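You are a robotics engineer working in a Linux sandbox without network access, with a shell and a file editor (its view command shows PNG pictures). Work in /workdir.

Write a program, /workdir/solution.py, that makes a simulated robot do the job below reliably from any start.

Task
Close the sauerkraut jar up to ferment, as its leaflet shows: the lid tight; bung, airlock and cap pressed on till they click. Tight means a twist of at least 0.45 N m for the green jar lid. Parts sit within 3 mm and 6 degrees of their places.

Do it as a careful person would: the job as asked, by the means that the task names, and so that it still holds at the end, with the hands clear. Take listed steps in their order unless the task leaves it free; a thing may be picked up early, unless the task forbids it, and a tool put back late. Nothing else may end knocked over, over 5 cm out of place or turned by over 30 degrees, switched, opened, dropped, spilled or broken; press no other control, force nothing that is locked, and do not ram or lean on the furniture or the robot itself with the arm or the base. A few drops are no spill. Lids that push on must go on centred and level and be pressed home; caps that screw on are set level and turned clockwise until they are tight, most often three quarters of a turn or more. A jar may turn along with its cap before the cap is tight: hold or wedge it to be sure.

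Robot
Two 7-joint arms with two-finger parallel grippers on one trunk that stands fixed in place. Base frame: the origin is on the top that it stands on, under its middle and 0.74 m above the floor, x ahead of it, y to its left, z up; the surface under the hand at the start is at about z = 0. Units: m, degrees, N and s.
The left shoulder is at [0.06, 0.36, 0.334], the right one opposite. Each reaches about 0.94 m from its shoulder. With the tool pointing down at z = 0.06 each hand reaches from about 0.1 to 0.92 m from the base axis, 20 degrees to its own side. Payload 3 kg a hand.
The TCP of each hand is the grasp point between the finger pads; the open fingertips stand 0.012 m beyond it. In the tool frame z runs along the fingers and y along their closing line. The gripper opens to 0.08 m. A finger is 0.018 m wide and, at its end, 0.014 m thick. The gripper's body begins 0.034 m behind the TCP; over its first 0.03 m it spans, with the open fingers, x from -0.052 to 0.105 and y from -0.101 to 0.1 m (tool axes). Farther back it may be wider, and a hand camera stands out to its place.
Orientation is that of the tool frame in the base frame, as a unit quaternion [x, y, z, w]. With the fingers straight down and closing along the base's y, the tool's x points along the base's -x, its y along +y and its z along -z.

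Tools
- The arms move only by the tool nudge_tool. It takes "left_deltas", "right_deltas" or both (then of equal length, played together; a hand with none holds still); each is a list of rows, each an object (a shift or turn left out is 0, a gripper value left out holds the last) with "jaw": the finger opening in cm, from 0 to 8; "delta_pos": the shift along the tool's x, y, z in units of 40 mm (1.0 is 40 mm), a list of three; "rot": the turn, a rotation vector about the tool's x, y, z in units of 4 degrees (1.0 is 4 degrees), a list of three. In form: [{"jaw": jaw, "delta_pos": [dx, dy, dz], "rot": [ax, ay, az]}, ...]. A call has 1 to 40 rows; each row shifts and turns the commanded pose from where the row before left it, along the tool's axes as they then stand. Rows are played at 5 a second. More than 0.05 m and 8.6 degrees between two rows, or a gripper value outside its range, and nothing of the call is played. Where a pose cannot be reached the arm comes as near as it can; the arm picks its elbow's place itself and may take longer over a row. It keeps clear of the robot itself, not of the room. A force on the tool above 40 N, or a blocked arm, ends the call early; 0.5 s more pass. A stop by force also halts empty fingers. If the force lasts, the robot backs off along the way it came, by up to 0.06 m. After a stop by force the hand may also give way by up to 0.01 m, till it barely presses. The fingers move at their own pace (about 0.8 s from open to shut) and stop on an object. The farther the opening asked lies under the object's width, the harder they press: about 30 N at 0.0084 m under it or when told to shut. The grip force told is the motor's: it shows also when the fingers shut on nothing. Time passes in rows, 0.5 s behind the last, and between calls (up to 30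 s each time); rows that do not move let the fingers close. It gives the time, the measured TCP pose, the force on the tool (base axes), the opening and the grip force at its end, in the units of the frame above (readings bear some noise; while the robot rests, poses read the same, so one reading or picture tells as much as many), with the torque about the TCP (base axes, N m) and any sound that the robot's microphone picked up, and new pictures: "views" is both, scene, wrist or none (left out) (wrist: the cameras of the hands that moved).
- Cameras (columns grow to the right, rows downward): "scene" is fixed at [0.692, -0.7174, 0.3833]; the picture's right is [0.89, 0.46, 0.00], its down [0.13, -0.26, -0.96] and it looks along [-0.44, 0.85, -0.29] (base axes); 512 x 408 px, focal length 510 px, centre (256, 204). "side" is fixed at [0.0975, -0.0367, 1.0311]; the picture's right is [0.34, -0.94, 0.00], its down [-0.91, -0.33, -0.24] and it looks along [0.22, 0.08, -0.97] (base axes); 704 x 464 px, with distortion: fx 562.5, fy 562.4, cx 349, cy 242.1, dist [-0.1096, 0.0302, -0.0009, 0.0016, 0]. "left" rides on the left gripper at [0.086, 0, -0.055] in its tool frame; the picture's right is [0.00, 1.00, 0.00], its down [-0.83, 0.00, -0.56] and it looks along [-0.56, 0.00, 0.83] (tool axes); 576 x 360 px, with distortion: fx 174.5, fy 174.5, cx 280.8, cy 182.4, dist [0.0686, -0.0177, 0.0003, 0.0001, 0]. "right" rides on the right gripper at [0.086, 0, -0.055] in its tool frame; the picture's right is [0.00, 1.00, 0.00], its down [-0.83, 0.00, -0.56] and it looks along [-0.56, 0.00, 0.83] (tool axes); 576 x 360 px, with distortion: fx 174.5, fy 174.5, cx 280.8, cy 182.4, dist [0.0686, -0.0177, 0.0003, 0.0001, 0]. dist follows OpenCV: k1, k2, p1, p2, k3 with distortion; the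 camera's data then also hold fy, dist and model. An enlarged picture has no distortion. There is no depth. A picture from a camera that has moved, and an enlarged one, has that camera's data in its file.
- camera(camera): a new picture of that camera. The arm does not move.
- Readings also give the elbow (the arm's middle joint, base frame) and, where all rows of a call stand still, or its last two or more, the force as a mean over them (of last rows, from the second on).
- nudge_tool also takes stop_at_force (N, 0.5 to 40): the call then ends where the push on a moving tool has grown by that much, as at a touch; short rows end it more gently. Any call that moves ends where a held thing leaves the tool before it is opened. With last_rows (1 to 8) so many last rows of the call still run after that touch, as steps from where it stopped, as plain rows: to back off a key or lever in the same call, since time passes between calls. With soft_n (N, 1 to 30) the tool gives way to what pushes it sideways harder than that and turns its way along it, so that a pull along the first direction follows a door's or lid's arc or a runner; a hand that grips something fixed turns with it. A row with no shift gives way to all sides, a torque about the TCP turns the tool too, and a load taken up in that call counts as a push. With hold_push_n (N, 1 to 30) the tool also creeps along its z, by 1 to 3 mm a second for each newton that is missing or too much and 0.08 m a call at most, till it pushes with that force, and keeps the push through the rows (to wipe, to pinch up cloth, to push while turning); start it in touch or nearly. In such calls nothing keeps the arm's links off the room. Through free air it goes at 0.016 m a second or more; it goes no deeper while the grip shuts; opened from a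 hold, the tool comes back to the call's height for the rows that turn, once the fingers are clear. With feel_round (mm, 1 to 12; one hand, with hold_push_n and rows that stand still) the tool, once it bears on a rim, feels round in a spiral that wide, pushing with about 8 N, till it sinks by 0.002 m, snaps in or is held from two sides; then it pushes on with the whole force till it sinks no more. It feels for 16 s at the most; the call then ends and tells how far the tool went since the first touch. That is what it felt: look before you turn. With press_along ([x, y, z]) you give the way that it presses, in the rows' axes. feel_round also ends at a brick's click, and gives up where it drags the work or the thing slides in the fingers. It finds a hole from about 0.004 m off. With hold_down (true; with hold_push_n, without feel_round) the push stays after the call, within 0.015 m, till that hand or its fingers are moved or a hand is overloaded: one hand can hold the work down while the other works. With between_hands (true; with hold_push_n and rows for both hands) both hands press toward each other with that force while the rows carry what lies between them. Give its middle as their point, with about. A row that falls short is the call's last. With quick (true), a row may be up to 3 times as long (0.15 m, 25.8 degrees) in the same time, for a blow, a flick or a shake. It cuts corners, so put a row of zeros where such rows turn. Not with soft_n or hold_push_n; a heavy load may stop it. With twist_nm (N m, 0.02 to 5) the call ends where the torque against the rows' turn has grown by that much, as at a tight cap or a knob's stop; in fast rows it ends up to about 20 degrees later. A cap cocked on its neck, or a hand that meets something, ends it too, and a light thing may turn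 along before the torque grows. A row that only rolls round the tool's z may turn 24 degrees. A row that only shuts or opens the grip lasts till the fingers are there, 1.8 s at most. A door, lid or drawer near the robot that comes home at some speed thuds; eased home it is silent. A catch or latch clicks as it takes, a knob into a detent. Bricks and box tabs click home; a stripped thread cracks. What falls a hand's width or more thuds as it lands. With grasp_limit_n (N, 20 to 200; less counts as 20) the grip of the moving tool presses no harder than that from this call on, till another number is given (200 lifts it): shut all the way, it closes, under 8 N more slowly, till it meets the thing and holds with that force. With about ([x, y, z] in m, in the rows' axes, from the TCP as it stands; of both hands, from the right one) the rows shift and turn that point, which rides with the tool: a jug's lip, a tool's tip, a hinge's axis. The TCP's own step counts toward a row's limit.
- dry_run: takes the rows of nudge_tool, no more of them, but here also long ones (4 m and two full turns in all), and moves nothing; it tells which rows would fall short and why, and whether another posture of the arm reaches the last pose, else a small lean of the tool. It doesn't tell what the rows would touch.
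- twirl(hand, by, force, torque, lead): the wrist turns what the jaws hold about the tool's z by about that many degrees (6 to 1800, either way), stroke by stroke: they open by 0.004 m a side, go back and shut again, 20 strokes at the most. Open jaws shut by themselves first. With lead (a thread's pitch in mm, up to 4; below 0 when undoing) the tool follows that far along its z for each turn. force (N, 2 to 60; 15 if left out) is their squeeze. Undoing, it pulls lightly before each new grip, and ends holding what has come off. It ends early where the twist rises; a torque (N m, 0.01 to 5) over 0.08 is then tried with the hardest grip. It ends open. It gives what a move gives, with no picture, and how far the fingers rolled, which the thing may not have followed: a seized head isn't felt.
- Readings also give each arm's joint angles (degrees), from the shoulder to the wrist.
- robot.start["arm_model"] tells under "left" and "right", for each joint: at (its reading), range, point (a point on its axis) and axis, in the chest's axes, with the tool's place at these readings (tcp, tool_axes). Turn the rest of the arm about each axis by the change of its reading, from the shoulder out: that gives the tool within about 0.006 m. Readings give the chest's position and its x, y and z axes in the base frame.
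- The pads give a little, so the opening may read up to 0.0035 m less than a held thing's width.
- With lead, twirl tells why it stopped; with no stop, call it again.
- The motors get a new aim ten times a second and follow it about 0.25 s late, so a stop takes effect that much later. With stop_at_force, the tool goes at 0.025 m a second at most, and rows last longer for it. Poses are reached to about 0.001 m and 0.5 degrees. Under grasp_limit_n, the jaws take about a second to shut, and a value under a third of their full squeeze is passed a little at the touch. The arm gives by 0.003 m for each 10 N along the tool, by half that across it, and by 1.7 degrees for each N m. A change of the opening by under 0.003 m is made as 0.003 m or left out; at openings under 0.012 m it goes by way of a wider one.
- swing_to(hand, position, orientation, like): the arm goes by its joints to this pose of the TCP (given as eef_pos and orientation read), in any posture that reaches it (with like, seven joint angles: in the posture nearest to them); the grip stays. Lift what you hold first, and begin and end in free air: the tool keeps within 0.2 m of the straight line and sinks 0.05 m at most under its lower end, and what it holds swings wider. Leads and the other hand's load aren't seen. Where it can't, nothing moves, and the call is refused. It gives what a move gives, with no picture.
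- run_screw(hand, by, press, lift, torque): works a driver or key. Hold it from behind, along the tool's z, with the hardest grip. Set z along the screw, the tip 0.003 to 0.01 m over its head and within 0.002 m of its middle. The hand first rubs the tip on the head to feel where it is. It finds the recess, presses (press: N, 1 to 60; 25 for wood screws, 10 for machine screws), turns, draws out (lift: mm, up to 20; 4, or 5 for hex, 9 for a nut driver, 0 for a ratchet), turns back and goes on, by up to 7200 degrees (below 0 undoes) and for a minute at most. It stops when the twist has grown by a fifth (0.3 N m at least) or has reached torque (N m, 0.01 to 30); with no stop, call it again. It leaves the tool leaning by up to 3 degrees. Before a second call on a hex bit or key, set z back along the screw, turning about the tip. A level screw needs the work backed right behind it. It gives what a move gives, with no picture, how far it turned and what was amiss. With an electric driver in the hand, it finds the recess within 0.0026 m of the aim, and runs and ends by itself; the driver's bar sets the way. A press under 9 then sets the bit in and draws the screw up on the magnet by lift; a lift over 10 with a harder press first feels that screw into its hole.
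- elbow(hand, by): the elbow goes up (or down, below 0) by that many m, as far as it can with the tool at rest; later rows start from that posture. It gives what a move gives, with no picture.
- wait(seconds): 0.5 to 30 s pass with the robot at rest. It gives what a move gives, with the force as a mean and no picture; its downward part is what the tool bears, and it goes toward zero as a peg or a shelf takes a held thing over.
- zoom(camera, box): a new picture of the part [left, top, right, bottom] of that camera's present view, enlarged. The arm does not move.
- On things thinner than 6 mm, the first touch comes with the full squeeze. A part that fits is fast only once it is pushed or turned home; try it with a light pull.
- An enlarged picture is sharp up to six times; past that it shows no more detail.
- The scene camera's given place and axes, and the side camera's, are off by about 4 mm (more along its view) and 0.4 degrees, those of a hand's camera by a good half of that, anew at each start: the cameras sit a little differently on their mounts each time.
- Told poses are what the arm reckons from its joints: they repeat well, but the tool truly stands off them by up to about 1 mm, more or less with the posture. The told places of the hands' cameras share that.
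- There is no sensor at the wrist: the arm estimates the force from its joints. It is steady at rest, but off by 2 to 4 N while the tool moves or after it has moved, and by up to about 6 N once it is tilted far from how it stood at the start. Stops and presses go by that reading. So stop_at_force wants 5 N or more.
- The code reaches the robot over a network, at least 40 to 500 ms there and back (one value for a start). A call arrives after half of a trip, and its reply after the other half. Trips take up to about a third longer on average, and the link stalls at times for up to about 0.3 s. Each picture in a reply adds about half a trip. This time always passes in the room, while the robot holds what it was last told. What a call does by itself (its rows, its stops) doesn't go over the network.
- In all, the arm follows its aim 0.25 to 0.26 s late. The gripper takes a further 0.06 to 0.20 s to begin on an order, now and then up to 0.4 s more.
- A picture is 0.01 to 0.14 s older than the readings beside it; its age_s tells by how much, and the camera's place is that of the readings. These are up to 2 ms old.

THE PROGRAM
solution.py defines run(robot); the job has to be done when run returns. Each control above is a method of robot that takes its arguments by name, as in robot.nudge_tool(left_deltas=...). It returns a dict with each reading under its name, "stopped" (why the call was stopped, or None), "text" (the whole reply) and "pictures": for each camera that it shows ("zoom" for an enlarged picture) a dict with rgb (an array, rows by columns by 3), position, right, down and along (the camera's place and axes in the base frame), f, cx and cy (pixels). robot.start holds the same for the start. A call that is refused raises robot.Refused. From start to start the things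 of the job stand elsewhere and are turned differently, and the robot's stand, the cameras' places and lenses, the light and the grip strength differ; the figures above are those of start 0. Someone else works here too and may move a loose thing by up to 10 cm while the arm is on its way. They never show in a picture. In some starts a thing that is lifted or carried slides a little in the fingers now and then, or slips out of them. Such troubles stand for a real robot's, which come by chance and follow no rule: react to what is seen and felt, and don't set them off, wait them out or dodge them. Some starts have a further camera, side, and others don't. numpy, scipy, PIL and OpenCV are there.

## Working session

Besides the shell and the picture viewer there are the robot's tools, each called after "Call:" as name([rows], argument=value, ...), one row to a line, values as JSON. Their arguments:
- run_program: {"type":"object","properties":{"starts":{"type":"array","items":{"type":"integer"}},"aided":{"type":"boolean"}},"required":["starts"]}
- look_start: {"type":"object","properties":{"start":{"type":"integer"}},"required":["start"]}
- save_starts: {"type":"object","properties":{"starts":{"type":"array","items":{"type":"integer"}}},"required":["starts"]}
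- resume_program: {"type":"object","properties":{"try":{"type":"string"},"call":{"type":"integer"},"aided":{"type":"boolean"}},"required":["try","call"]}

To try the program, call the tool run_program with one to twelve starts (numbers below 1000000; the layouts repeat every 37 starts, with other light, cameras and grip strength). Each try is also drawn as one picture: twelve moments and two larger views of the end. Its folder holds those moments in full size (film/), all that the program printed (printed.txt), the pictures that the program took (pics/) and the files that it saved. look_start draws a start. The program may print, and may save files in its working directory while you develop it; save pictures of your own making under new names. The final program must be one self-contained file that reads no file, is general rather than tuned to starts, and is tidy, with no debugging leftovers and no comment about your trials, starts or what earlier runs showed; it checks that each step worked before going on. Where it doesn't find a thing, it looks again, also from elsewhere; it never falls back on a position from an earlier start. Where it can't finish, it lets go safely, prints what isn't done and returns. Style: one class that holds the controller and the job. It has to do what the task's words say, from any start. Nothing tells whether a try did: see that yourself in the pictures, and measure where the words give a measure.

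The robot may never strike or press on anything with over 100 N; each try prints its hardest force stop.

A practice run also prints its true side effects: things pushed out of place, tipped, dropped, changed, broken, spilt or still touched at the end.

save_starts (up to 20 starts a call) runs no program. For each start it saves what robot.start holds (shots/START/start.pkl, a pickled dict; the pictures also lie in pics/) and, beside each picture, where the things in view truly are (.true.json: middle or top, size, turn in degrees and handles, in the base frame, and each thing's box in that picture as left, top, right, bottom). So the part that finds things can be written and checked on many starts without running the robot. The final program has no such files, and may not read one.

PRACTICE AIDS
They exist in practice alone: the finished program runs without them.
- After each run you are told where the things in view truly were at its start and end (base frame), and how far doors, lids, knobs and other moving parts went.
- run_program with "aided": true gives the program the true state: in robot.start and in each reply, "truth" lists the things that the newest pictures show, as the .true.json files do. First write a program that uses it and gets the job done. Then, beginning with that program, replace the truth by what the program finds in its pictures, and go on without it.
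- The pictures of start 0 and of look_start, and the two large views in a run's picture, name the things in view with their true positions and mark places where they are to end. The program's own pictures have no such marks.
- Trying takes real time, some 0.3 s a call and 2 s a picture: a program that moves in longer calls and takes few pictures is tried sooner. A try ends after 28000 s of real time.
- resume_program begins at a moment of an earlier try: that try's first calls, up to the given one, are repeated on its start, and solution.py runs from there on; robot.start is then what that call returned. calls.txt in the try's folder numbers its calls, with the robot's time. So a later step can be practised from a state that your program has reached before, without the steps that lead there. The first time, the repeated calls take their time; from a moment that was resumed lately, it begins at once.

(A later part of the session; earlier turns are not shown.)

```bash
cd /workdir; cat src/g_job*
```

```text
    # ----- Taking a part -----

    def seat(self, name, above=0):
        step = STEPS[name]
        return self.poses[step.host] @ shift(Z * (step.seat + above))

    def off_seat(self, name):
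        """How far a part is beside its seat and above it, and how much it leans."""
        pose = np.linalg.inv(self.seat(name)) @ self.placed()[name]
        return np.hypot(*pose[:2, 3]), pose[2, 3], angle_between(pose[:3, 2], Z)

    def stack_top(self):
        return max(self.poses[name][2, 3] + SHAPES[name].height for name in self.stack)

    def clear_height(self, name):
        """How far over its seat a part just clears the jar and all that is on it."""
        return self.stack_top() + 0.004 - self.seat(name)[2, 3]

    def ways_to_hold(self, name, pose, grips, opening):
        """The tool poses of grips all round a part's axis, and what their lack of room costs."""
        heading = np.degrees(np.arctan2(pose[1, 2], pose[0, 2]))
        frame = shift(pose[:3, 3]) @ turn(Z, heading) @ turn(Y, angle_between(pose[:3, 2], Z))
        tools = frame @ SPINS @ grips[:, None]
        spheres = hand_spheres(opening)
        room = (tools[..., 2, :3] @ spheres[:, :3].T + tools[..., 2, 3:] - spheres[:, 3]).min(-1)
        free = (room > 0) & (tools[..., 2, 2] < 0.1)
        room[~free] = -1
        room[free] = self.hand_room(tools[free], opening, (name,))
        return tools, np.where(room > 0.0003, 0.002 / (np.abs(room) + 0.001), np.inf)

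    def grip_options(self, name, pose, goal):
        """For each hold, tilt and hand, the grip that has most room at a pose and at a goal."""
        reach = {hand: 12 * np.linalg.norm(pose[:3, 3] - SHOULDER[hand]) for hand in HANDS}
        for hold in STEPS[name].holds:
            grips, tilts, costs = grips_on(name, *hold)
            width = hold[1]
            puts, put_costs = self.ways_to_hold(name, goal, grips, width + 0.005)
            for play, extra in ((0.012, 0), (0.005, 0.7)):
                opening = min(width + play, 0.08)
                takes, take_costs = self.ways_to_hold(name, pose, grips, opening)
                totals = costs + extra + take_costs.min(1) + put_costs.min(1) / 3
                for tilt in np.unique(tilts[np.isfinite(totals)]):
                    best = np.where(tilts == tilt, totals, np.inf).argmin()
                    for hand in HANDS:
                        yield SimpleNamespace(
                            hand=hand, width=width, opening=opening, rank=totals[best] + reach[hand],
                            cost=costs[best] + extra + reach[hand], takes=takes[best], puts=puts[best],
                            take_costs=take_costs[best], put_costs=put_costs[best] / 3)

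    def choose_grip(self, name, pose, goal, rise):
        """The best grip with which a hand can take a part and bring it down to a goal, or None."""
        choices = []
        for grip in sorted(self.grip_options(name, pose, goal), key=lambda option: option.rank):
            if len(choices) == 8 or any(choice.cost < grip.rank + 2 for choice in choices):
                break
            try:
                taking, spin, grip.joints = self.best_posture(
                    grip.hand, shift([Z * 0.07, Z * 0]) @ grip.takes[:, None], grip.take_costs, PARKED)
                putting, _, _ = self.best_posture(
                    grip.hand, shift([Z * rise, Z * 0]) @ grip.puts[:, None], grip.put_costs, PARKED)
            except self.Trouble:
                continue
            grip.cost += taking + putting
            grip.pose = np.linalg.inv(pose) @ grip.takes[spin]
            choices.append(grip)
        return min(choices, key=lambda choice: choice.cost, default=None)

    def seating_grip(self, name, pose):
        loose = STEPS[name].loose
        return self.choose_grip(name, pose, self.seat(name, loose),
                                self.clear_height(name) + 0.025 - loose)

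    def take(self, name, grip, tries):
        """Looks at a part once more, grips it and lifts it, for so many tries at its seat."""
        hand = grip.hand
        self.park(OTHER[hand])
        if self.hand_room(arm_frames(hand, grip.joints)[0, 7], 0.08) < 0.012:
            self.set_jaws(hand, grip.opening)
        self.swing(hand, grip.joints)
        pose = self.look_at(hand, name, [self.poses[name]], (3, 3, 2, 3, 3, 3))
        if pose is None:
            raise self.Trouble(f'the {name} is not where it was')
        self.note(name, pose)
        tool = pose @ grip.pose
        if self.hand_room(tool, grip.opening, (name,)) < -0.002:
            raise self.Trouble(f'there is no room for the fingers at the {name}')
        self.set_jaws(hand, grip.opening)
        for height in (0.035, 0):
            if self.glide(hand, shift(Z * height) @ tool, 0.004, stop_at_force=7):
                break
        if np.linalg.norm(self.tool(hand)[:3, 3] - tool[:3, 3]) > 0.003:
            raise self.Trouble(f'the fingers met something on their way to the {name}')
        self.set_jaws(hand, grip.width - STEPS[name].squeeze)
        if not self.holds(hand, grip.width):
            self.set_jaws(hand, grip.opening)
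            raise self.Trouble(f'the fingers did not close on the {name}')
        self.hand = hand
        self.load = SimpleNamespace(hand=hand, name=name, pose=np.linalg.inv(grip.pose),
                                    width=grip.width, tries_left=tries)
        del self.poses[name]
        self.lift(hand, 0.07)

    def free_rests(self, name):
        """Poses at which a part can be let go just over open table, to stand or to lie.

        One that stands on its head need only be turned till it falls onto its side."""
        shape, now = SHAPES[name], self.placed()[name]
        x, y = grid(np.arange(0.3, 0.53, 0.02), np.arange(-0.42, 0.47, 0.02))
        spots = np.c_[x, y, 0 * x + BOARD / 2]
        room = np.min([distance(SHAPES[other], local(pose, spots))
                       for other, pose in self.poses.items() if other != name], 0)
        merits = np.minimum(room, 0.11) - np.linalg.norm(spots - now[:3, 3], axis=1) / 8
        merits[room < shape.reach + 0.01] = -np.inf
        ways = list(SPINS[::3] @ turn(Y, 105 if now[2, 2] < -0.9 else 90))
        ways += [np.eye(4)] * int(shape.rests[0][0] < 1)
        for _ in range(3):
            spot = spots[merits.argmax()]
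            if np.isfinite(merits.max()):
                for pose in shift(spot) @ ways @ shift(-shape.middle):
                    yield shift(Z * (DROP - underside(name, pose))) @ pose
            merits[np.linalg.norm(spots - spot, axis=1) < 0.09] = -np.inf

    def lay_anew(self, name):
        """Lays a part elsewhere, so that it can be gripped the way that its seat needs."""
        plans = []
        for rest in self.free_rests(name):
            first = self.choose_grip(name, self.poses[name], rest, 0.05)
            second = first and self.seating_grip(name, shift(Z * -DROP) @ rest)
            if second:
                plans.append((first.cost + second.cost, first, rest))
        if not plans:
            raise self.Trouble(f'the {name} cannot be gripped as it lies')
        plans.sort(key=lambda plan: plan[0])
        self.take(name, plans[0][1], 0)
        self.put_down([rest for _, _, rest in plans])

    def pick(self, name):
        for _ in range(3):
            self.inspect(name)
            grip = self.seating_grip(name, self.poses[name])
            if grip:
                if grip.pose[2, 0] > BLIND:
                    self.hover(grip.hand)
                    self.check_host(grip.hand, STEPS[name].host)
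                return self.take(name, grip, 3)
            self.lay_anew(name)
        raise self.Trouble(f'the {name} does not stay as it is laid')

    # ----- Putting it on -----

    def holding(self, goal):
        """The tool pose, turned as little as can be, that puts the load's axis on a goal's."""
        tool = self.tool(self.load.hand)
        held = tool @ self.load.pose
        return shift(goal[:3, 3]) @ swivel(held[:3, 2], goal[:3, 2]) @ shift(-held[:3, 3]) @ tool

    def carry_over(self, goal, rise):
        """Brings the load to that far above a goal, in a posture from which it can go down."""
        hand, name = self.load.hand, self.load.name
        tools, costs = self.ways_to_hold(name, shift(Z * 0.004) @ goal,
                                         np.linalg.inv(self.load.pose)[None], self.load.width + 0.005)
        tracks = shift([Z * (rise - 0.004), Z * -0.004]) @ tools[0, :, None]
        self.swing(hand, self.best_posture(hand, tracks, costs[0])[2])

    def check_load(self):
        """Measures how the part sits between the fingers; it may have slid or swung in them."""
        hand, name = self.load.hand, self.load.name
        tool = self.tool(hand)
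        squash = self.opening(hand) / self.load.width if name == 'bung' else 1
        frame = tool @ np.diag([1, squash, 1, 1])
        drop, swing = grid(np.arange(0, 0.018, 0.0035), (0, -12, 12))
        slides = shift(np.outer(drop, -tool[2, :3] * [1, 0, 1])) @ turn(Y, swing)
        pose = self.look_at(hand, name, frame @ slides @ self.load.pose, (3, 1, 3, 2, 8, 2))
        if pose is None:
            raise self.Trouble(f'the {name} does not sit right in the fingers')
        self.load.pose = (np.linalg.inv(tool) @ pose @ np.linalg.inv(frame @ self.load.pose)
                          @ tool @ self.load.pose)

    def check_host(self, hand, host):
        """Measures the thing that a part goes on; looks for the jar if it has been moved."""
        lean = 2 if host == 'body' else 0.3
        pose = self.look_at(hand, host, [self.poses[host]], (5, 5, 1.5, lean, lean, lean))
        if pose is None:
            self.shunned[hand].append(self.joints(hand))
            self.find_again([other for other in self.stack if SHAPES[other].radius > 0.03][-1])
            raise self.Trouble('the jar is not where it was')
        self.note(host, pose)

    def set_on(self, name):
        """Lines the load up over its seat, lowers it and lets it go.

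        A push fit is lowered till it rests on its seat. Any other part is let go a hair above,
        since a bump would make what lies in the jar slide."""
        hand, step, clear = self.load.hand, STEPS[name], self.clear_height(name)
        lowest = -0.004 if step.press_jaws else step.loose + 0.0018
        self.carry_over(self.seat(name, step.loose), clear + 0.025 - step.loose)
        for offset in [0 * X, 0 * X, *ring(0.0013, 0, 4)[:, 0]]:
            self.check_load()
            if np.linalg.inv(self.load.pose)[2, 0] < BLIND + 0.1:
                self.check_host(hand, step.host)
            for _ in range(2):
                if self.glide(hand, self.holding(shift(offset) @ self.seat(name, clear)), 0.004,
                              stop_at_force=7) and self.off_seat(name)[1] > clear + 0.002:
                    raise self.Trouble(f'the {name} met something over the jar')
            touched = self.glide(hand, self.holding(shift(offset) @ self.seat(name, lowest)), 0.0018,
                                 stop_at_force=6)
            if step.press_jaws and not touched:
                raise self.Trouble(f'the {name} finds no seat')
            if not touched or self.off_seat(name)[1] < step.loose + 0.0028:
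                self.stack.append(name)
                return self.let_go()
            self.glide(hand, self.holding(self.seat(name, clear + 0.025)), 0.006)
        raise self.Trouble(f'the {name} does not go down to its seat')

    def put_down(self, rests=None):
        """Lays the load on the table, at the first of the rests that the arm can bring it to."""
        hand, name = self.load.hand, self.load.name
        held = self.placed()[name]
        for rest in rests or sorted(self.free_rests(name),
                                    key=lambda rest: angle_between(rest[:3, 2], held[:3, 2])):
            try:
                self.carry_over(rest, 0.05)
            except self.Trouble:
                if not self.load or self.reading['stopped']:
                    raise
                continue
            tool = self.holding(rest)
            depth = min(DROP + 0.002, self.hand_room(tool, self.load.width + 0.007) - 0.001)
            self.glide(hand, shift(Z * -depth) @ tool, 0.002, stop_at_force=6)
            self.let_go()
            self.poses[name][2, 3] -= underside(name, self.poses[name])
            return
        raise self.Trouble(f'there is no place to lay the {name} down')

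    def let_go(self):
        hand, name = self.load.hand, self.load.name
        self.poses[name], width = self.placed()[name], self.load.width
        self.load = None
        self.set_jaws(hand, width + 0.007)
        self.lift(hand, 0.06)
        self.set_jaws(hand, 0.08)

    # ----- Pressing it home -----

    def upright(self, hand, point):
        """The tool pose at a point, pointing down and rolled as it is now."""
        tool = self.tool(hand)
        return shift(point) @ swivel(tool[:3, 2], -Z) @ shift(-tool[:3, 3]) @ tool

    def hover(self, hand):
        """Brings a hand, pointing down, over the jar and all that is on it."""
        top = np.array([*self.poses['jar'][:2, 3], self.stack_top()])
        tracks = shift([top + Z * 0.055, top]) @ (SPINS @ POINTING_DOWN)[:, None]
        tool, above = self.tool(hand), tracks[0, 0, :3, 3]
        if tool[2, 2] < -0.99 and np.linalg.norm(tool[:3, 3] - above) < 0.05:
            self.glide(hand, self.upright(hand, above))
        else:
            self.park(OTHER[hand])
            self.swing(hand, self.best_posture(hand, tracks, np.zeros(len(tracks)))[2])

    def seen_on_seat(self, hand, name):
        """Measures a part on the jar and its host, if need be from several sides."""
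        self.hover(hand)
        roll = 60 * np.sign(self.roll_left(hand).sum())
        for _ in range(3):
            self.check_host(hand, 'jar' if name == 'weight' else STEPS[name].host)
            guesses = [self.seat(name, above) for above in (0, STEPS[name].loose)]
            slack = (4, 4, 0.5, 4, 4, 4) if name == 'bell' else (3, 3, 3, 4, 4, 4)
            pose = self.look_at(hand, name, guesses + [self.poses[name]], slack)
            if pose is not None:
                self.poses[name] = pose
                return True
            self.roll(hand, roll, 15)
        return False

    def sits_well(self, hand, name):
        """Whether a part that has been set on is where it has to be, or can be pressed there."""
        if not self.seen_on_seat(hand, name):
            return False
        beside, above, lean = self.off_seat(name)
        if name == 'bell':
            return above < 0.005
        if STEPS[name].press_jaws:
            return beside < 0.004 and lean < 15 and above < STEPS[name].loose + 0.004
        if name == 'lid':
            return beside < 0.0025 and lean < 6 and above < 0.01
        return beside < 0.005 and lean < 5 and above < 0.003

    def press(self, hand, name):
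        """Presses a part home with both fingertips on its top."""
        top = carry(self.poses[name], Z[None] * SHAPES[name].height)[0] + 0.012 * Z
        self.set_jaws(hand, STEPS[name].press_jaws)
        self.glide(hand, self.upright(hand, top + 0.004 * Z), 0.008, stop_at_force=8)
        self.glide(hand, self.upright(hand, top - 0.003 * Z), 0.001)
        self.bear_on(hand, 27 if name == 'seal' else 35)
        foot = self.tool(hand)[2, 3] - 0.012 - SHAPES[name].height
        self.glide(hand, shift(Z * 0.012) @ self.tool(hand), 0.003)
        self.lift(hand, 0.04)
        self.set_jaws(hand, 0.08)
        if not self.clicked and (name != 'seal' or foot > self.seat(name)[2, 3] + 0.002):
            raise self.Trouble(f'the {name} does not go home')

    def shove(self, hand, name, middle, off):
        """Shoves a part in the jar to the middle by closing the fingers loosely round it."""
        width, (x, y, _) = STEPS[name].holds[0, 1], off @ self.tool(hand)[:3, :3]
        roll, (back, ahead) = np.degrees(np.arctan2(y, x)) % 180 - 90, self.roll_left(hand)
        self.roll(hand, roll + 180 * (roll < back) - 180 * (roll > ahead), 15)
        self.set_jaws(hand, width + 0.011)
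        for height in (0.025, 0.003, 0.003):
            self.glide(hand, self.upright(hand, middle + height * Z), 0.004, stop_at_force=7)
        self.set_jaws(hand, width + 0.0004)
        self.set_jaws(hand, width + 0.008)

    def draw_bell(self, hand, middle, off):
        """Draws the bell toward the middle of the tube that it hangs on, with one fingertip."""
        off = off * min(1, 0.004 / np.linalg.norm(off))
        fingertip = self.tool(hand)[:3, :3] @ [0, self.opening(hand) / 2 + 0.007, 0.012]
        touch = middle + off / 2 - fingertip
        self.glide(hand, self.upright(hand, touch + 0.03 * Z))
        self.glide(hand, self.upright(hand, touch + 0.014 * Z), 0.004, stop_at_force=7)
        self.glide(hand, self.upright(hand, touch - 0.002 * Z), 0.0012, stop_at_force=5)
        if self.tool(hand)[2, 3] < touch[2] + 0.003:
            self.glide(hand, shift(Z * -0.001) @ self.tool(hand))
            self.glide(hand, shift(-off) @ self.tool(hand), 0.001)
        self.glide(hand, shift(Z * 0.015) @ self.tool(hand), 0.002)

    def centre(self, hand, name):
        """Brings a part that lies loose on its seat to the middle."""
        height = SHAPES[name].height
        for limit in np.linspace(0.0018 if name == 'bell' else 0.0012, 0.0026, 5):
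            middle = self.seat(name, height)[:3, 3]
            off = (carry(self.poses[name], Z[None] * height)[0] - middle) * [1, 1, 0]
            if np.linalg.norm(off) < limit:
                return
            if name == 'bell':
                self.draw_bell(hand, middle, off)
            else:
                self.shove(hand, name, middle, off)
            self.lift(hand, 0.04)
            self.set_jaws(hand, 0.08)
            if not self.seen_on_seat(hand, name):
                break
        raise self.Trouble(f'the {name} does not stay in the middle')

    # ----- The lid -----

    def roll(self, hand, degrees, pace):
        """Turns the tool about its z."""
        count = int(abs(degrees) / pace) + 1
        self.play(hand, [{'rot': [0, 0, degrees / count / 4]}] * count)

    def roll_left(self, hand):
        """How far the wrist can still turn counter-clockwise and clockwise."""
        ends = np.array([JOINT_LOW[6] + 12, JOINT_HIGH[6] - 12]) - self.joints(hand)[6]
        return np.sort(ends * JOINT_SIGN[hand][6])

    def grip_lid(self, hand, stroke):
        """Takes the lid by its knob, with the wrist turned back for a stroke of so many degrees."""
        for _ in range(2):
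            back, ahead = self.roll_left(hand)
            self.roll(hand, max(back, (back + ahead - stroke) / 2), 20)
        knob = self.poses['lid'][:3, 3] + 0.0355 * Z
        self.glide(hand, self.upright(hand, knob + 0.02 * Z))
        self.glide(hand, self.upright(hand, knob), 0.004, stop_at_force=7)
        self.set_jaws(hand, 0)
        if not self.holds(hand, STEPS['lid'].holds[0, 1]):
            raise self.Trouble('the fingers did not close on the lid')

    def leave_lid(self, hand):
        """Lets the lid go and looks how high it stands."""
        self.glide(hand, shift(Z * self.force(hand)[2] * 0.00025) @ self.tool(hand), 0.003)
        self.poses['lid'][2, 3] = self.tool(hand)[2, 3] - 0.035
        self.note('lid', shift(self.tool(hand)[:3, 3] - 0.035 * Z))
        self.set_jaws(hand, 0.08)
        self.lift(hand, 0.05)
        if not self.seen_on_seat(hand, 'lid'):
            raise self.Trouble('the lid is not on the jar')
        return self.off_seat('lid')[1]

    def run_down(self, hand, push):
        """Turns the held lid down its thread; tells whether it has come to the end.

        The push keeps the jar from rocking, and from turning along on the table."""
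        twists = [0]
        self.bear_on(hand, push)
        while self.thread_left > 2 and np.mean(twists[-3:]) < TIGHT * 0.7:
            before, step = self.tool(hand), min(self.thread_left, 16)
            if self.roll_left(hand)[1] < step or len(twists) > 24:
                return False
            stopped = self.lean_on(hand, push, step)
            self.thread_left -= turn_of(np.linalg.inv(before) @ self.tool(hand))[2]
            twists.append(self.twist(hand))
            if stopped:
                return False
        return True

    def twist_tight(self, hand, push):
        """Turns the held lid on in small steps; tells whether the twist is surely enough.

        The push is doubled once the twist rises. Single readings of the twist are rough, so
        the fewer there are, the more their mean has to pass what is needed."""
        twists = []
        for _ in range(40):
            load = (2 * push, 0.8) if twists else (push, 2)
            if len(twists) == 14 or self.roll_left(hand)[1] < -4 or self.lean_on(hand, *load):
                break
            twists.append(self.twist(hand))
            if np.mean(twists[-3:]) < TIGHT / 2:
                twists = []
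            if any(np.mean(twists[-count:]) > TIGHT + 0.3 / np.sqrt(count)
                   for count in range(2, len(twists) + 1)):
                return True
        return False

    def screw_on(self, hand):
        for push in (12, 13, 13, 14, 15, 15):
            self.grip_lid(hand, self.thread_left + 90)
            tight = self.run_down(hand, push) and self.twist_tight(hand, push)
            height = self.leave_lid(hand)
            if tight and height < 0.002:
                return
            self.thread_left = np.clip(self.thread_left, *np.maximum(
                (height + np.array([-0.002, 0.003])) / PITCH * 360, 0))
        raise self.Trouble('the lid does not get tight')

    # ----- The job -----

    def add(self, name):
        """Does what is still to do for a part, whether it is loose, in the hand or on its seat."""
        if name not in self.stack:
            if self.load and not self.load.tries_left:
                self.put_down()
            if not self.load:
                self.pick(name)
            self.load.tries_left -= 1
            self.clicked, self.thread_left = False, THREAD
            self.set_on(name)
        if not self.sits_well(self.hand, name) and not self.clicked and self.thread_left >= THREAD:
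            self.stack.remove(name)
            raise self.Trouble(f'the {name} does not sit right')
        if name == 'lid':
            self.screw_on(self.hand)
        elif STEPS[name].press_jaws:
            self.press(self.hand, name)
        else:
            self.centre(self.hand, name)
        self.poses[name] = shift(self.seat(name)[:3, 3])

    def back_off(self):
        """After a mishap: lets go of all but the load, and lifts the hands clear."""
        for hand in HANDS:
            empty = not self.load or self.load.hand != hand
            self.shunned[hand].append(self.joints(hand))
            if empty and self.reading[f'{hand}_grip_force'] > 3:
                self.set_jaws(hand, self.opening(hand) + 0.008)
            if self.travel_room(hand, self.joints(hand)[None])[0] < 0.015:
                self.lift(hand, 0.07)
            if empty and self.opening(hand) < 0.075:
                self.set_jaws(hand, 0.08)

    def persist(self, tries, action, *arguments):
        """Tries an action several times; gives None once it has worked, else what went wrong."""
        self.shunned, mishap = {hand: [] for hand in HANDS}, None
        for _ in range(tries):
            try:
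                if mishap:
                    self.back_off()
                return action(*arguments)
            except (self.Trouble, self.robot.Refused, ValueError, cv2.error) as trouble:
                mishap = trouble
        return mishap

    def withdraw(self):
        """Lays down what is still held and takes both hands away."""
        if self.load:
            self.put_down()
        for hand in HANDS:
            self.park(hand)

    def run(self):
        to_do = list(STEPS)
        mishap = self.persist(2, self.survey)
        while to_do and not mishap:
            mishap = self.persist(8, self.add, to_do[0])
            to_do = to_do[not mishap:]
        if mishap:
            print(f'Not done: {", ".join(to_do)}; {mishap}.')
            self.persist(2, self.back_off)
        if self.persist(4, self.withdraw):
            print('The hands could not be taken away.')


def run(robot):
    Fermenter(robot).run()
```

```bash
cd /workdir; sed -n 1,100p runs/059_start31/log.txt | cut -c1-330 | grep -v "changed" | head -70; cat dev/log.py
```

```text
[230 284] * push 12 11/1 10/1 13/3 !1/0 !1/1 !0/1 !0/0 !1/0 !0/1 !2/0 3/0 !0/1 !0/0 !0/0 !0/1 !-1/0 !0/0 !0/0 !-1/3 !0/2 !-2/0 !0/0 !-2/1 !-1/1 !-1/0 !0/1 !-2/1 !0/0 !0/0 !0/0 !0/0 !0/1 !-1/2 !0/1 !0/2 !0/1 !1/0 !0/0 !0/1 !0/1 [[286, 112, 59, -82.0], [285, 112, 97, -101.0], [286, 112, 128, 157.0]]
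[270 325] * push 4 4/1 2/2 1/1 2/3 !1/2 3/4 2/1 !0/0 3/2 2/0 2/2 1/2 !0/1 0/1 2/2 1/0 !0/1 1/1 2/0 1/2 !0/1 3/1 2/0 3/1 3/0 2/1 !0/1 2/2 1/2 2/2 3/1 4/1 1/1 5/1 3/1 5/1 1/0 4/1 6/1 1/6 [[286, 112, 59, -81.0], [285, 112, 97, -101.0], [286, 112, 130, -94.0]]
[284 340] !! MOVED jar [0.286, 0.112, 0.059] 0 -> [0.288, 0.116, 0.06] 1
[284 340] !! MOVED guard [0.285, 0.112, 0.097] 0 -> [0.279, 0.113, 0.098] 1
[284 340] !! MOVED weight [0.285, 0.112, 0.098] 0 -> [0.279, 0.112, 0.099] 1
[284 340] !! MOVED body [0.309, 0.041, 0.018] 90 -> [0.3, -0.007, 0.018] 90
[284 340] !! GUARD [-9. -3.]
[284 341] stopped in row 2 (left hand): the force on the tool passed its limit at 112 N (the readings are from after the stop); the commanded pose is now the measured one
[310 369] * push 20 !-1/1 !0/1 !0/1 !2/1 !-1/1 !1/1 !0/0 !0/2 !0/1 !0/0 !0/1 !0/1 !1/0 !2/2 !0/2 !0/4 !-1/2 !0/1 !0/1 !0/2 !0/2 !0/2 !1/3 !0/1 !-1/2 !0/1 !0/2 !1/0 !0/1 !0/0 4/3 !0/1 !0/0 !0/1 !0/2 !0/1 !-1/0 !0/2 !-1/0 !0/2 [[288, 115, 59, -105.0], [279, 113, 97, -107.0], [288, 115, 129, -169.0]]
[311 369] FINAL guard [-9 -2 97] t0 weight [-9 -2 98] t0 seal [  0   1 118] t1 lid [  0   0 129] t0 bung [  32 -215   22] t0 body [  12 -122   18] t90 bell [ 114 -326   10] t89 cap [  73 -139   13] t19


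# ---------------- development wrapper ----------------
import pickle,time,sys,traceback
NAMES={'jar':'sauerkraut jar','guard':'cabbage guard','weight':'stoneware weight','seal':'jar seal','lid':'green jar lid','bung':'rubber bung','body':'airlock body','bell':'airlock bell','cap':'airlock cap','large board':'jar parts board','small board':'airlock board','leaflet':'fermenting jar leaflet'}
np.set_printoptions(precision=1,suppress=True,linewidth=200)
class Proxy:
    def __init__(p,robot): p.r=robot; p.n=0; p.start=robot.start; p.Refused=robot.Refused; p.truth={}; p.off=np.zeros(2); p.note(robot.start)
    def note(p,r):
        for t in r.get('truth') or []:
            o=p.truth.get(t['name']); p.truth[t['name']]=t
            if o and np.linalg.norm(np.subtract(o['centre'],t['centre']))>0.004 and 's' in p.__dict__:
                k=[k for k in NAMES if NAMES[k]==t['name']][0]
                if not (p.s.load and p.s.load.name==k) and not (k in STEPS and o['centre'][2]>0.1): p.s.log('!! MOVED',k,o['centre'],o['tilt'],'->',t['centre'],t['tilt'])
        if 's' in p.__dict__ and 'guard' in p.s.stack and r.get('truth') and NAMES['guard'] in p.truth:
            o=np.round(np.subtract(p.truth[NAMES['guard']]['centre'],p.truth[NAMES['jar']]['centre'])[:2]*1000)
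            if np.abs(o-p.off).max()>1.5: p.off=o; p.s.log('!! GUARD',o)
    def __getattr__(p,k):
        def f(**a):
            try: r=getattr(p.r,k)(**a)
            except p.Refused as e: p.s.log('   refused',k,a.get('hand'),np.array(a.get('like',0)),str(e)[:130]); raise
            p.n+=1; p.note(r); return r
        return f
STATE=('hand','thread_left','clicked','camera','wood','poses','stack','load','unseen_height')
class Dev(Fermenter):
    def __init__(s,robot):
        Fermenter.__init__(s,Proxy(robot)); s.nv=0; s.troubles=[]; s.g=open('swings.txt','w'); s.robot.s=s; s.f=open('log.txt','w')
    def log(s,*a): print('[%d %.0f]'%(s.robot.n,s.reading['clock']),*a,file=s.f,flush=True)
    def mark(s,t): s.log('*',t)
    def state(s): return pickle.loads(pickle.dumps({k:getattr(s,k) for k in STATE}))
    def snap(s,tag):
        pickle.dump(dict(s.state(),reading={k:v for k,v in s.reading.items() if k!='pictures'},lens={h:{k:v for k,v in s.lens[h].items()} for h in HANDS}),open('s%03d_%s.pkl'%(s.robot.n,tag),'wb'))
    def call(s,control,**a):
        r=Fermenter.call(s,control,**a)
        if control=='swing_to': print(s.robot.n,a['hand'],np.array(a['like']),s.joints(a['hand']),file=s.g,flush=True)
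        h=a.get('hand') or ('left' if 'left_deltas' in a else 'right')
        extra=[l[:260] for l in r['text'].split('\n') if l.strip() and not l.startswith(('clock','stops so far','head pan','left_','right_','chest','left joints','right joints','stopped'))]
        if r['stopped'] or extra or 'hold_push_n' in a: s.log('  ',control,h,{k:v for k,v in a.items() if 'deltas' not in k and k not in('position','orientation','like')},(r['stopped'] or '')[:70],extra,'F',s.force(h),'T',r[h+'_torque'],'at',s.tool(h)[:3,3]*1000,*((s.opening(h),r[h+'_grip_force']) if 'left the' in (r['stopped'] or '') else ()))
        return r
    def view(s,hand,shot):
        v=Fermenter.view(s,hand,shot); v.n=s.nv
        v.d=dict(shot,hand=hand,tool=s.tool(hand),opening=s.opening(hand),joints={h:s.joints(h) for h in HANDS},truth=dict(s.robot.truth),state=s.state())
        pickle.dump(v.d,open('v%03d.pkl'%s.nv,'wb')); s.nv+=1
        return v
    def best_fit(s,view,name,guesses,slack):
        t0=time.process_time(); r=p,sup,fill=Fermenter.best_fit(s,view,name,guesses,slack); ok=sup+fill/5>0.72
        by=sys._getframe(2).f_code.co_name
        view.d.update(name=name,guesses=guesses,slack=slack,result=p if ok else None,by=by); pickle.dump(view.d,open('v%03d.pkl'%view.n,'wb'))
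        c=carry(p,SHAPES[name].middle[None])[0]; t=s.robot.truth.get(NAMES.get(name))
        if SHAPES[name].table is None: c=p[:3,3]; t=t and dict(t,centre=[*t['centre'][:2],0])
        s.log('v%d'%view.n,by,name,'OK' if ok else 'NO','sup %.2f fill %.2f'%(sup,fill),'at',c*1000,'tilt %.1f'%angle_between(p[:3,2],Z),*(('err',(c-t['centre'])*1000,t['tilt']) if t else ()),'%.1fs'%(time.process_time()-t0))
        return r
    def take(s,name,grip,tries):
        s.snap('take_'+name); s.log('take',name,grip.hand,'tcp',grip.pose[:3,3]*1000,'tilt %d'%round(np.degrees(np.arctan2(-grip.pose[2,0],-grip.pose[2,2]))),'open',grip.opening,grip.joints)
        Fermenter.take(s,name,grip,tries); s.log('held',s.opening(grip.hand),s.reading[grip.hand+'_grip_force'])
    def check_load(s):
        old=s.load.pose; Fermenter.check_load(s); m=SHAPES[s.load.name].middle[None]
        s.log('  in hand moved',(carry(s.load.pose,m)-carry(old,m))[0]*1000,turn_of(swivel(old[:3,2],s.load.pose[:3,2])))
    def let_go(s):
        s.log('* let go',np.array(s.off_seat(s.load.name))*[1000,1000,1]); Fermenter.let_go(s)
    def seen_on_seat(s,hand,name):
        r=Fermenter.seen_on_seat(s,hand,name); s.log('* off seat',name,r,np.array(s.off_seat(name))*[1000,1000,1]); return r
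    def centre(s,hand,name):
        s.log('* centre',name,*s.bell(name)); n=s.robot.n; Fermenter.centre(s,hand,name)
        if n!=s.robot.n: s.log('* centred',name,*s.bell(name))
    def bell(s,k):
        T=s.robot.truth; h=SHAPES[k].height; o=(carry(s.poses[k],Z[None]*h)[0]-s.seat(k,h)[:3,3])*1000
        return (o,'true',np.subtract(T[NAMES[k]]['centre'],T[NAMES['body' if k=='bell' else 'jar']]['centre'])[:2]*1000,T[NAMES[k]]['tilt']) if T else (o,)
    def run_down(s,hand,push):
        s.tw=[]; r=Fermenter.run_down(s,hand,push); s.log('* run down',r,round(s.thread_left),' '.join(s.tw)); return r
    def screw_on(s,hand):
        if s.robot.truth: s.peek(hand)
        Fermenter.screw_on(s,hand)
        if s.robot.truth: s.peek(hand)
    def bear_on(s,hand,n):
        Fermenter.bear_on(s,hand,n)
        if sys._getframe(1).f_code.co_name=='press': k=s.stack[-1]; s.log('* press',s.force(hand),'%.1f'%(1000*(s.tool(hand)[2,3]-0.012-SHAPES[k].height-s.seat(k)[2,3])))
    def twist(s,hand):
        t=Fermenter.twist(s,hand); s.tw.append('%d/%d/%d'%(round(t*100),s.force(hand)[2],np.hypot(*s.force(hand)[:2]))); return t
    def yaws(s):
        if not s.robot.truth: return ''
        s.robot.camera(camera='scene'); T=s.robot.truth; return 'jar %d rel %d'%(T[NAMES['jar']]['yaw'],(T[NAMES['jar']]['yaw']-T[NAMES['lid']]['yaw'])%360)
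    def grip_lid(s,hand,stroke):
        s.log('* grip lid',round(s.thread_left),s.yaws()); Fermenter.grip_lid(s,hand,stroke)
    def twist_tight(s,hand,push):
        s.tw=[]; r=Fermenter.twist_tight(s,hand,push); s.log('* TWIST',r,len(s.tw),' '.join(s.tw[-12:]),'z %.1f'%(s.tool(hand)[2,3]*1000),s.yaws()); return r
    def peek(s,hand):
        tool=s.tool(hand); top=s.poses['lid'][:3,3]+0.037*Z
        s.glide(hand,shift(top+0.075*Z-s.eye(hand)[:3,3]+0.03*Z)@tool); s.glide(hand,shift(top+0.075*Z-s.eye(hand)[:3,3])@s.tool(hand),0.008)
        v=s.picture(hand,top-0.02*Z,0.014); g=s.poses['jar']@shift(Z*.08)
        lid,sup0=fit_edges(v,lambda p:s.edges(v,'lid',p),s.poses['lid'],Z*.03,np.array([.002,.002,.001,.2,.2,.2]),(14,7,3)); old=s.poses['lid']; s.poses['lid']=lid
        p,sup=max((fit_edges(v,lambda p:s.edges(v,'guard',p),shift(o)@g,Z*.033,np.array([.004,.004,.0005,.2,.2,.2]),(14,7,3)) for o in np.transpose(grid([-.002,0,.002],[-.002,0,.002],[0]))),key=lambda r:r[1].mean())
        s.poses['lid']=old; T=s.robot.truth
        s.log('* PEEK v%d'%v.n,(carry(p,Z[None]*.033)[0]-carry(lid,Z[None]*.03)[0])[:2]*1000,'%.2f %.2f'%(sup.mean(),sup0.mean()),T and np.subtract(T[NAMES['guard']]['centre'],T[NAMES['jar']]['centre'])[:2]*1000)
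        s.lift(hand,0.03); s.glide(hand,tool)
    def lay_anew(s,name):
        s.log('* LAY ANEW',name); Fermenter.lay_anew(s,name)
    def add(s,name):
        s.snap('add_'+name); s.log('=== add',name)
        try: Fermenter.add(s,name)
        except Exception as e:
            s.log('* TROUBLE',repr(e)[:200],'' if isinstance(e,s.Trouble) else traceback.format_exc()[-600:]); s.troubles.append(str(e)[:60]); raise
        final(s,[k for k in ('guard','weight',name) if k in s.stack],False)
def run(robot):
    s=Dev(robot)
    try: MAIN(s)
    except Exception as e:
        s.log(traceback.format_exc()[-500:]); s.snap('fail'); print('FAILED',repr(e))
    final(s); print(s.troubles)
def final(s,names=STEPS,pic=True):
    if not s.robot.truth: return
    if pic: s.robot.camera(camera='scene')
    T=s.robot.truth; j=np.array(T[NAMES['jar']]['centre'])
    s.log('FINAL' if pic else 'now',' '.join('%s %s t%d'%(k,np.int32(np.round((T[NAMES[k]]['centre']-j*[1,1,0])*1000)),T[NAMES[k]]['tilt']) for k in dict.fromkeys(names) if NAMES[k] in T))
def MAIN(s): s.run()
```

```bash
cd /workdir; grep -n "344" runs/056_start31/log.txt | cut -c1-300; n=$(grep -n "344" runs/056_start31/log.txt | head -1 | cut -d: -f1); sed -n "$((n-25)),$((n+12))p" runs/056_start31/log.txt | cut -c1-260; ls runs/056_start31 runs/059_start31; cat src_old3/g_job* | sed -n '/# ----- The lid/,/# ----- The job/p'
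```

```text
17:[28 21] v20 search large board OK sup 0.86 fill 0.25 at [304.6 344.4  -0.3] tilt 0.0 err [-1.4  0.4 -0.3] 0 0.1s
runs/056_start31:
calls.txt
film
film.png
log.txt
pics
printed.txt
s028_add_guard.pkl
s033_take_guard.pkl
s055_add_weight.pkl
s058_take_weight.pkl
s084_add_seal.pkl
s090_take_seal.pkl
s140_add_lid.pkl
s143_take_lid.pkl
s190_x.pkl
s196_x.pkl
s200_x.pkl
s252_add_lid.pkl
s314_add_bung.pkl
s320_take_bung.pkl
s356_add_body.pkl
s456_add_body.pkl
s519_add_body.pkl
s584_add_body.pkl
s648_add_body.pkl
s714_add_body.pkl
s778_add_body.pkl
s864_add_body.pkl
solution.py
swings.txt
v000.pkl
v001.pkl
v002.pkl
v003.pkl
v004.pkl
v005.pkl
v006.pkl
v007.pkl
v008.pkl
v009.pkl
v010.pkl
v011.pkl
v012.pkl
v013.pkl
v014.pkl
v015.pkl
v016.pkl
v017.pkl
v018.pkl
v019.pkl
v020.pkl
v021.pkl
v022.pkl
v023.pkl
v024.pkl
v025.pkl
v026.pkl
v027.pkl
v028.pkl
v029.pkl
v030.pkl
v031.pkl
v032.pkl
v033.pkl
v034.pkl
v035.pkl
v036.pkl
v037.pkl
v038.pkl
v039.pkl
v040.pkl
v041.pkl
v042.pkl
v043.pkl
v044.pkl
v045.pkl
v046.pkl
v047.pkl
v048.pkl
v049.pkl
v050.pkl
v051.pkl
v052.pkl
v053.pkl
v054.pkl
v055.pkl
v056.pkl
v057.pkl
v058.pkl
v059.pkl
v060.pkl
v061.pkl
v062.pkl
v063.pkl
v064.pkl
v065.pkl
v066.pkl
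v067.pkl
v068.pkl
v069.pkl
v070.pkl
v071.pkl
v072.pkl
v073.pkl
v074.pkl
v075.pkl
v076.pkl
v077.pkl
v078.pkl
v079.pkl
v080.pkl
v081.pkl
v082.pkl
v083.pkl
v084.pkl
v085.pkl
v086.pkl
v087.pkl
v088.pkl
v089.pkl
v090.pkl
v091.pkl
v092.pkl
v093.pkl
v094.pkl
v095.pkl
v096.pkl
v097.pkl
v098.pkl
v099.pkl
v100.pkl
v101.pkl
v102.pkl
v103.pkl
v104.pkl
v105.pkl
v106.pkl
v107.pkl
v108.pkl
v109.pkl
v110.pkl
v111.pkl
v112.pkl
v113.pkl
v114.pkl
v115.pkl
v116.pkl
v117.pkl
v118.pkl
v119.pkl
v120.pkl
v121.pkl
v122.pkl
v123.pkl
v124.pkl
v125.pkl
v126.pkl
v127.pkl
v128.pkl
v129.pkl
v130.pkl
v131.pkl
v132.pkl
v133.pkl
v134.pkl
v135.pkl
v136.pkl
v137.pkl
v138.pkl
v139.pkl
v140.pkl
v141.pkl
v142.pkl
v143.pkl
v144.pkl
v145.pkl
v146.pkl
v147.pkl
v148.pkl
v149.pkl
v150.pkl
v151.pkl
v152.pkl
v153.pkl
v154.pkl
v155.pkl
v156.pkl
v157.pkl
v158.pkl
v159.pkl
v160.pkl
v161.pkl
v162.pkl
v163.pkl
v164.pkl
v165.pkl
v166.pkl
v167.pkl
v168.pkl
v169.pkl
v170.pkl
v171.pkl
v172.pkl
v173.pkl
v174.pkl
v175.pkl
v176.pkl
v177.pkl
v178.pkl
v179.pkl
v180.pkl
v181.pkl
v182.pkl
v183.pkl
v184.pkl
v185.pkl
v186.pkl
v187.pkl
v188.pkl
v189.pkl
v190.pkl
v191.pkl
v192.pkl
v193.pkl
v194.pkl
v195.pkl
v196.pkl
v197.pkl
v198.pkl
v199.pkl
v200.pkl
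v201.pkl
v202.pkl
v203.pkl
v204.pkl
v205.pkl
v206.pkl
v207.pkl
v208.pkl
v209.pkl
v210.pkl
v211.pkl
v212.pkl
v213.pkl
v214.pkl
v215.pkl
v216.pkl
v217.pkl
v218.pkl
v219.pkl
v220.pkl
v221.pkl
v222.pkl
v223.pkl
v224.pkl
v225.pkl
v226.pkl
v227.pkl
v228.pkl
v229.pkl
v230.pkl
v231.pkl
v232.pkl
v233.pkl
v234.pkl
v235.pkl
v236.pkl
v237.pkl
v238.pkl
v239.pkl
v240.pkl
v241.pkl
v242.pkl
v243.pkl
v244.pkl
v245.pkl
v246.pkl
v247.pkl
v248.pkl
v249.pkl
v250.pkl
v251.pkl
v252.pkl
v253.pkl
v254.pkl
v255.pkl
v256.pkl
v257.pkl
v258.pkl
v259.pkl
v260.pkl
v261.pkl
v262.pkl
v263.pkl
v264.pkl
v265.pkl
v266.pkl
v267.pkl
v268.pkl
v269.pkl
v270.pkl
v271.pkl
v272.pkl
v273.pkl
v274.pkl
v275.pkl
v276.pkl
v277.pkl
v278.pkl
v279.pkl
v280.pkl
v281.pkl
v282.pkl
v283.pkl
v284.pkl
v285.pkl
v286.pkl
v287.pkl
v288.pkl
v289.pkl
v290.pkl
v291.pkl
v292.pkl
v293.pkl
v294.pkl
v295.pkl
v296.pkl
v297.pkl
v298.pkl
v299.pkl
v300.pkl
v301.pkl
v302.pkl
v303.pkl
v304.pkl
v305.pkl
v306.pkl
v307.pkl
v308.pkl
v309.pkl
v310.pkl
v311.pkl
v312.pkl
v313.pkl
v314.pkl
v315.pkl
v316.pkl
v317.pkl
v318.pkl
v319.pkl
v320.pkl
v321.pkl
v322.pkl
v323.pkl
v324.pkl
v325.pkl
v326.pkl
v327.pkl
v328.pkl
v329.pkl
v330.pkl
v331.pkl
v332.pkl
v333.pkl
v334.pkl
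v335.pkl
v336.pkl
v337.pkl
v338.pkl
v339.pkl
v340.pkl
v341.pkl
v342.pkl
v343.pkl
v344.pkl
v345.pkl
v346.pkl
v347.pkl
v348.pkl
v349.pkl
v350.pkl
v351.pkl
v352.pkl
v353.pkl
v354.pkl
v355.pkl
v356.pkl
v357.pkl
v358.pkl
v359.pkl
v360.pkl
v361.pkl
v362.pkl
v363.pkl
v364.pkl
v365.pkl
v366.pkl
v367.pkl
v368.pkl
v369.pkl
v370.pkl
v371.pkl
v372.pkl
v373.pkl
v374.pkl
v375.pkl
v376.pkl

runs/059_start31:
calls.txt
film
film.png
log.txt
pics
printed.txt
solution.py
swings.txt
    # ----- The lid -----

    def roll(self, hand, degrees, pace, lead=0, **options):
        """Turns the tool about its z, along which it goes by lead a turn; tells how far it went."""
        halfway, count = self.tool(hand) @ turn(Z, degrees / 2), int(abs(degrees) / pace) + 1
        row = {'rot': [0, 0, degrees / count / 4], 'delta_pos': [0, 0, lead * degrees / count / 14.4]}
        self.play(hand, [row] * count, **options)
        return turn_of(np.linalg.inv(halfway) @ self.tool(hand))[2] + degrees / 2

    def roll_left(self, hand):
        """How far the wrist can still turn counter-clockwise and clockwise."""
        ends = np.array([JOINT_LOW[6] + 12, JOINT_HIGH[6] - 12]) - self.joints(hand)[6]
        return np.sort(ends * JOINT_SIGN[hand][6])

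    def grip_lid(self, hand, stroke):
        """Takes the lid by its knob, with the wrist turned back for a stroke of so many degrees."""
        back, ahead = self.roll_left(hand)
        self.roll(hand, max(back, (back + ahead - stroke) / 2), 20)
        knob = self.poses['lid'][:3, 3] + 0.0355 * Z
        self.glide(hand, self.upright(hand, knob + 0.02 * Z))
        self.glide(hand, self.upright(hand, knob), 0.004, stop_at_force=7)
        self.set_jaws(hand, 0)
        if not self.holds(hand, STEPS['lid'].holds[0, 1]):
            raise self.Trouble('the fingers did not close on the lid')
        self.glide(hand, shift(Z * -0.0012) @ self.tool(hand))

    def leave_lid(self, hand):
        """Lets the lid go and looks how high it stands."""
        self.poses['lid'][2, 3] = self.tool(hand)[2, 3] - 0.035
        self.note('lid', shift(self.tool(hand)[:3, 3] - 0.035 * Z))
        self.set_jaws(hand, 0.08)
        self.lift(hand, 0.05)
        if not self.seen_on_seat(hand, 'lid'):
            raise self.Trouble('the lid is not on the jar')
        return self.off_seat('lid')[1]

    def screw(self, hand):
        """Turns the lid down its thread till it is about to meet the seal."""
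        for _ in range(5):
            if self.thread_left < 10:
                return
            self.grip_lid(hand, min(self.thread_left, 270))
            stroke = min(self.roll_left(hand)[1], self.thread_left, 270)
            went = self.roll(hand, stroke, 8, PITCH, twist_nm=0.6)
            self.thread_left -= went
            height = self.leave_lid(hand)
            if height < 0.001 and went < stroke - 10:
                self.thread_left = 0
            self.thread_left = max(self.thread_left, (height - 0.002) / PITCH * 360)
        raise self.Trouble('the lid does not go down its thread')

    def twist_tight(self, hand, push):
        """Turns the held lid on in small steps; tells whether the twist is surely enough.

        The push keeps the jar from turning along on the table. Single readings of the twist
        are rough, so the fewer there are, the more their mean has to pass what is needed."""
        twists = []
        self.bear_on(hand, push)
        for _ in range(60):
            if len(twists) == 12 or self.lean_on(hand, push, 0.8 if twists else 1.6):
                break
            twists.append(self.twist(hand))
            if np.mean(twists[-3:]) < TIGHT / 2:
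                twists = []
            if any(np.mean(twists[-count:]) > TIGHT + 0.3 / np.sqrt(count)
                   for count in range(2, len(twists) + 1)):
                return True
        return False

    def tighten(self, hand):
        for push in (26, 28, 30):
            self.grip_lid(hand, 120)
            tight = self.twist_tight(hand, push)
            self.glide(hand, shift(Z * self.force(hand)[2] * 0.00025) @ self.tool(hand), 0.003)
            if self.leave_lid(hand) < 0.002 and tight:
                return
        raise self.Trouble('the lid does not get tight')

    # ----- The job -----sed: invalid option -- '8'
Usage: sed [OPTION]... {script-only-if-no-other-script} [input-file]...

  -n, --quiet, --silent
                 suppress automatic printing of pattern space
      --debug
                 annotate program execution
  -e script, --expression=script
                 add the script to the commands to be executed
  -f script-file, --file=script-file
                 add the contents of script-file to the commands to be executed
  --follow-symlinks
                 follow symlinks when processing in place
  -i[SUFFIX], --in-place[=SUFFIX]
                 edit files in place (makes backup if SUFFIX supplied)
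  -l N, --line-length=N
                 specify the desired line-wrap length for the 'l' command
  --posix
                 disable all GNU extensions.
  -E, -r, --regexp-extended
                 use extended regular expressions in the script
                 (for portability use POSIX -E).
  -s, --separate
                 consider files as separate rather than as a single,
                 continuous long stream.
      --sandbox
                 operate in sandbox mode (disable e/r/w commands).
  -u, --unbuffered
                 load minimal amounts of data from the input files and flush
                 the output buffers more often
  -z, --null-data
                 separate lines by NUL characters
      --help     display this help and exit
      --version  output version information and exit

If no -e, --expression, -f, or --file option is given, then the first
non-option argument is taken as the sed script to interpret.  All
remaining arguments are names of input files; if no input files are
specified, then the standard input is read.

GNU sed home page: <https://www.gnu.org/software/sed/>.
General help using GNU software: <https://www.gnu.org/gethelp/>.
```

```bash
cd /workdir; ./lg 056_start31 260 | grep -v " v[0-9]" | sed -n '/=== add lid/,/=== add bung/p' | head -50; sed -n 185,225p runs/056_start31/calls.txt | cut -c1-220
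```

```text
[140 181] === add lid
[143 184] take lid left tcp [ 0.   0.  34.4] tilt 0 open 0.0592 [ 19.6  -5.7 -10.7 166.5  -3.9  19.3 -50. ]
[151 196] held 0.0468 29.2
[155 199]   in hand moved [-0.1  0.3  0.6] [ 0.1 -0.1  0. ]
[159 205] * let go [0.5 9.  0.3]
[166 211] * off seat lid True [0.1 7.  0.1]
[173 218] * grip lid 540 jar -82 rel 291
[201 247] !! MOVED jar [0.286, 0.112, 0.059] 0 -> [0.314, 0.083, 0.06] 2
[201 247] !! MOVED guard [0.286, 0.112, 0.097] 0 -> [0.317, 0.091, 0.099] 2
[201 247] !! MOVED weight [0.285, 0.111, 0.098] 0 -> [0.318, 0.092, 0.1] 2
[201 247] !! MOVED body [0.309, 0.041, 0.018] 90 -> [0.086, 0.055, 0.018] 90
[201 247] !! GUARD [3. 8.]
[201 248]     left {} stopped in row 2  hand): the force on the tool passed its limit a F [ 0.4  0.7 -1.3] T [0.17, 0.04, -0.12] at [296.9 104.  156.3]
[201 248] * run down False 229 17/12/4 8/9/1 13/11/1 -10/10/1 0/10/0 10/10/2 13/13/4 3/11/1 11/10/2 22/11/1 10/10/1 -9/13/3 -3/10/4 -1/14/3 6/13/2 4/12/2 12/11/1 16/10/2 9/10/2 -12/-1/0
[202 248] !! MOVED jar [0.314, 0.083, 0.06] 2 -> [0.315, 0.078, 0.059] 0
[202 248] !! MOVED guard [0.317, 0.091, 0.099] 2 -> [0.315, 0.086, 0.098] 0
[202 248] !! MOVED weight [0.318, 0.092, 0.1] 2 -> [0.315, 0.086, 0.099] 0
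[202 248] !! MOVED body [0.086, 0.055, 0.018] 90 -> [0.033, 0.097, 0.018] 90
[202 248] !! GUARD [0. 8.]
[203 249] !! MOVED body [0.033, 0.097, 0.018] 90 -> [0.0, 0.122, 0.018] 90
[252 307] * TROUBLE Trouble('the lid is nowhere to be seen') 
[252 307] === add lid
[258 315] * off seat lid True [0.6 2.9 0.2]
[265 324] * grip lid 229 jar -151 rel 234
[287 348] * run down True 0 3/8/0 1/8/0 5/13/2 9/12/3 14/12/2 9/11/2 -11/13/0 0/13/1 8/9/2 7/10/4 2/13/2 5/12/1 12/8/0 14/12/1 17/12/0
[301 361] * TWIST True 13 8/11/3 6/12/1 4/11/1 -1/10/1 5/11/1 26/10/0 32/15/2 41/17/0 42/20/0 51/24/2 64/22/3 72/21/3 z 140.4 jar -151 rel 117
[308 367] * off seat lid True [ 0.2 -1.3  0.2]
[314 374] now guard [ 0  8 97] t0 weight [ 1  8 98] t0 lid [  0   0 123] t0
[314 374] === add bung
185 232.8 s nudge_tool
186 233.8 s nudge_tool
187 234.7 s nudge_tool
188 235.7 s nudge_tool
189 236.7 s nudge_tool
190 237.7 s nudge_tool
191 238.7 s nudge_tool
192 239.6 s nudge_tool
193 240.6 s nudge_tool
194 241.6 s nudge_tool
195 242.6 s nudge_tool
196 243.5 s nudge_tool
197 244.5 s nudge_tool
198 245.5 s nudge_tool
199 246.4 s nudge_tool
200 247.4 s nudge_tool
201 248.4 s nudge_tool
202 249.1 s nudge_tool
203 251.5 s nudge_tool
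204 252.9 s nudge_tool
205 253.7 s nudge_tool
206 254.7 s wait
207 254.8 s zoom
208 257.3 s swing_to
209 259.6 s swing_to
210 262.0 s swing_to
211 263.1 s wait
212 263.1 s zoom
213 263.3 s zoom
214 263.5 s zoom
215 263.7 s zoom
216 265.5 s swing_to
217 266.5 s wait
218 266.6 s zoom
219 266.7 s zoom
220 266.9 s zoom
221 268.6 s swing_to
222 269.7 s wait
223 269.7 s zoom
224 269.9 s zoom
225 270.1 s zoom
```

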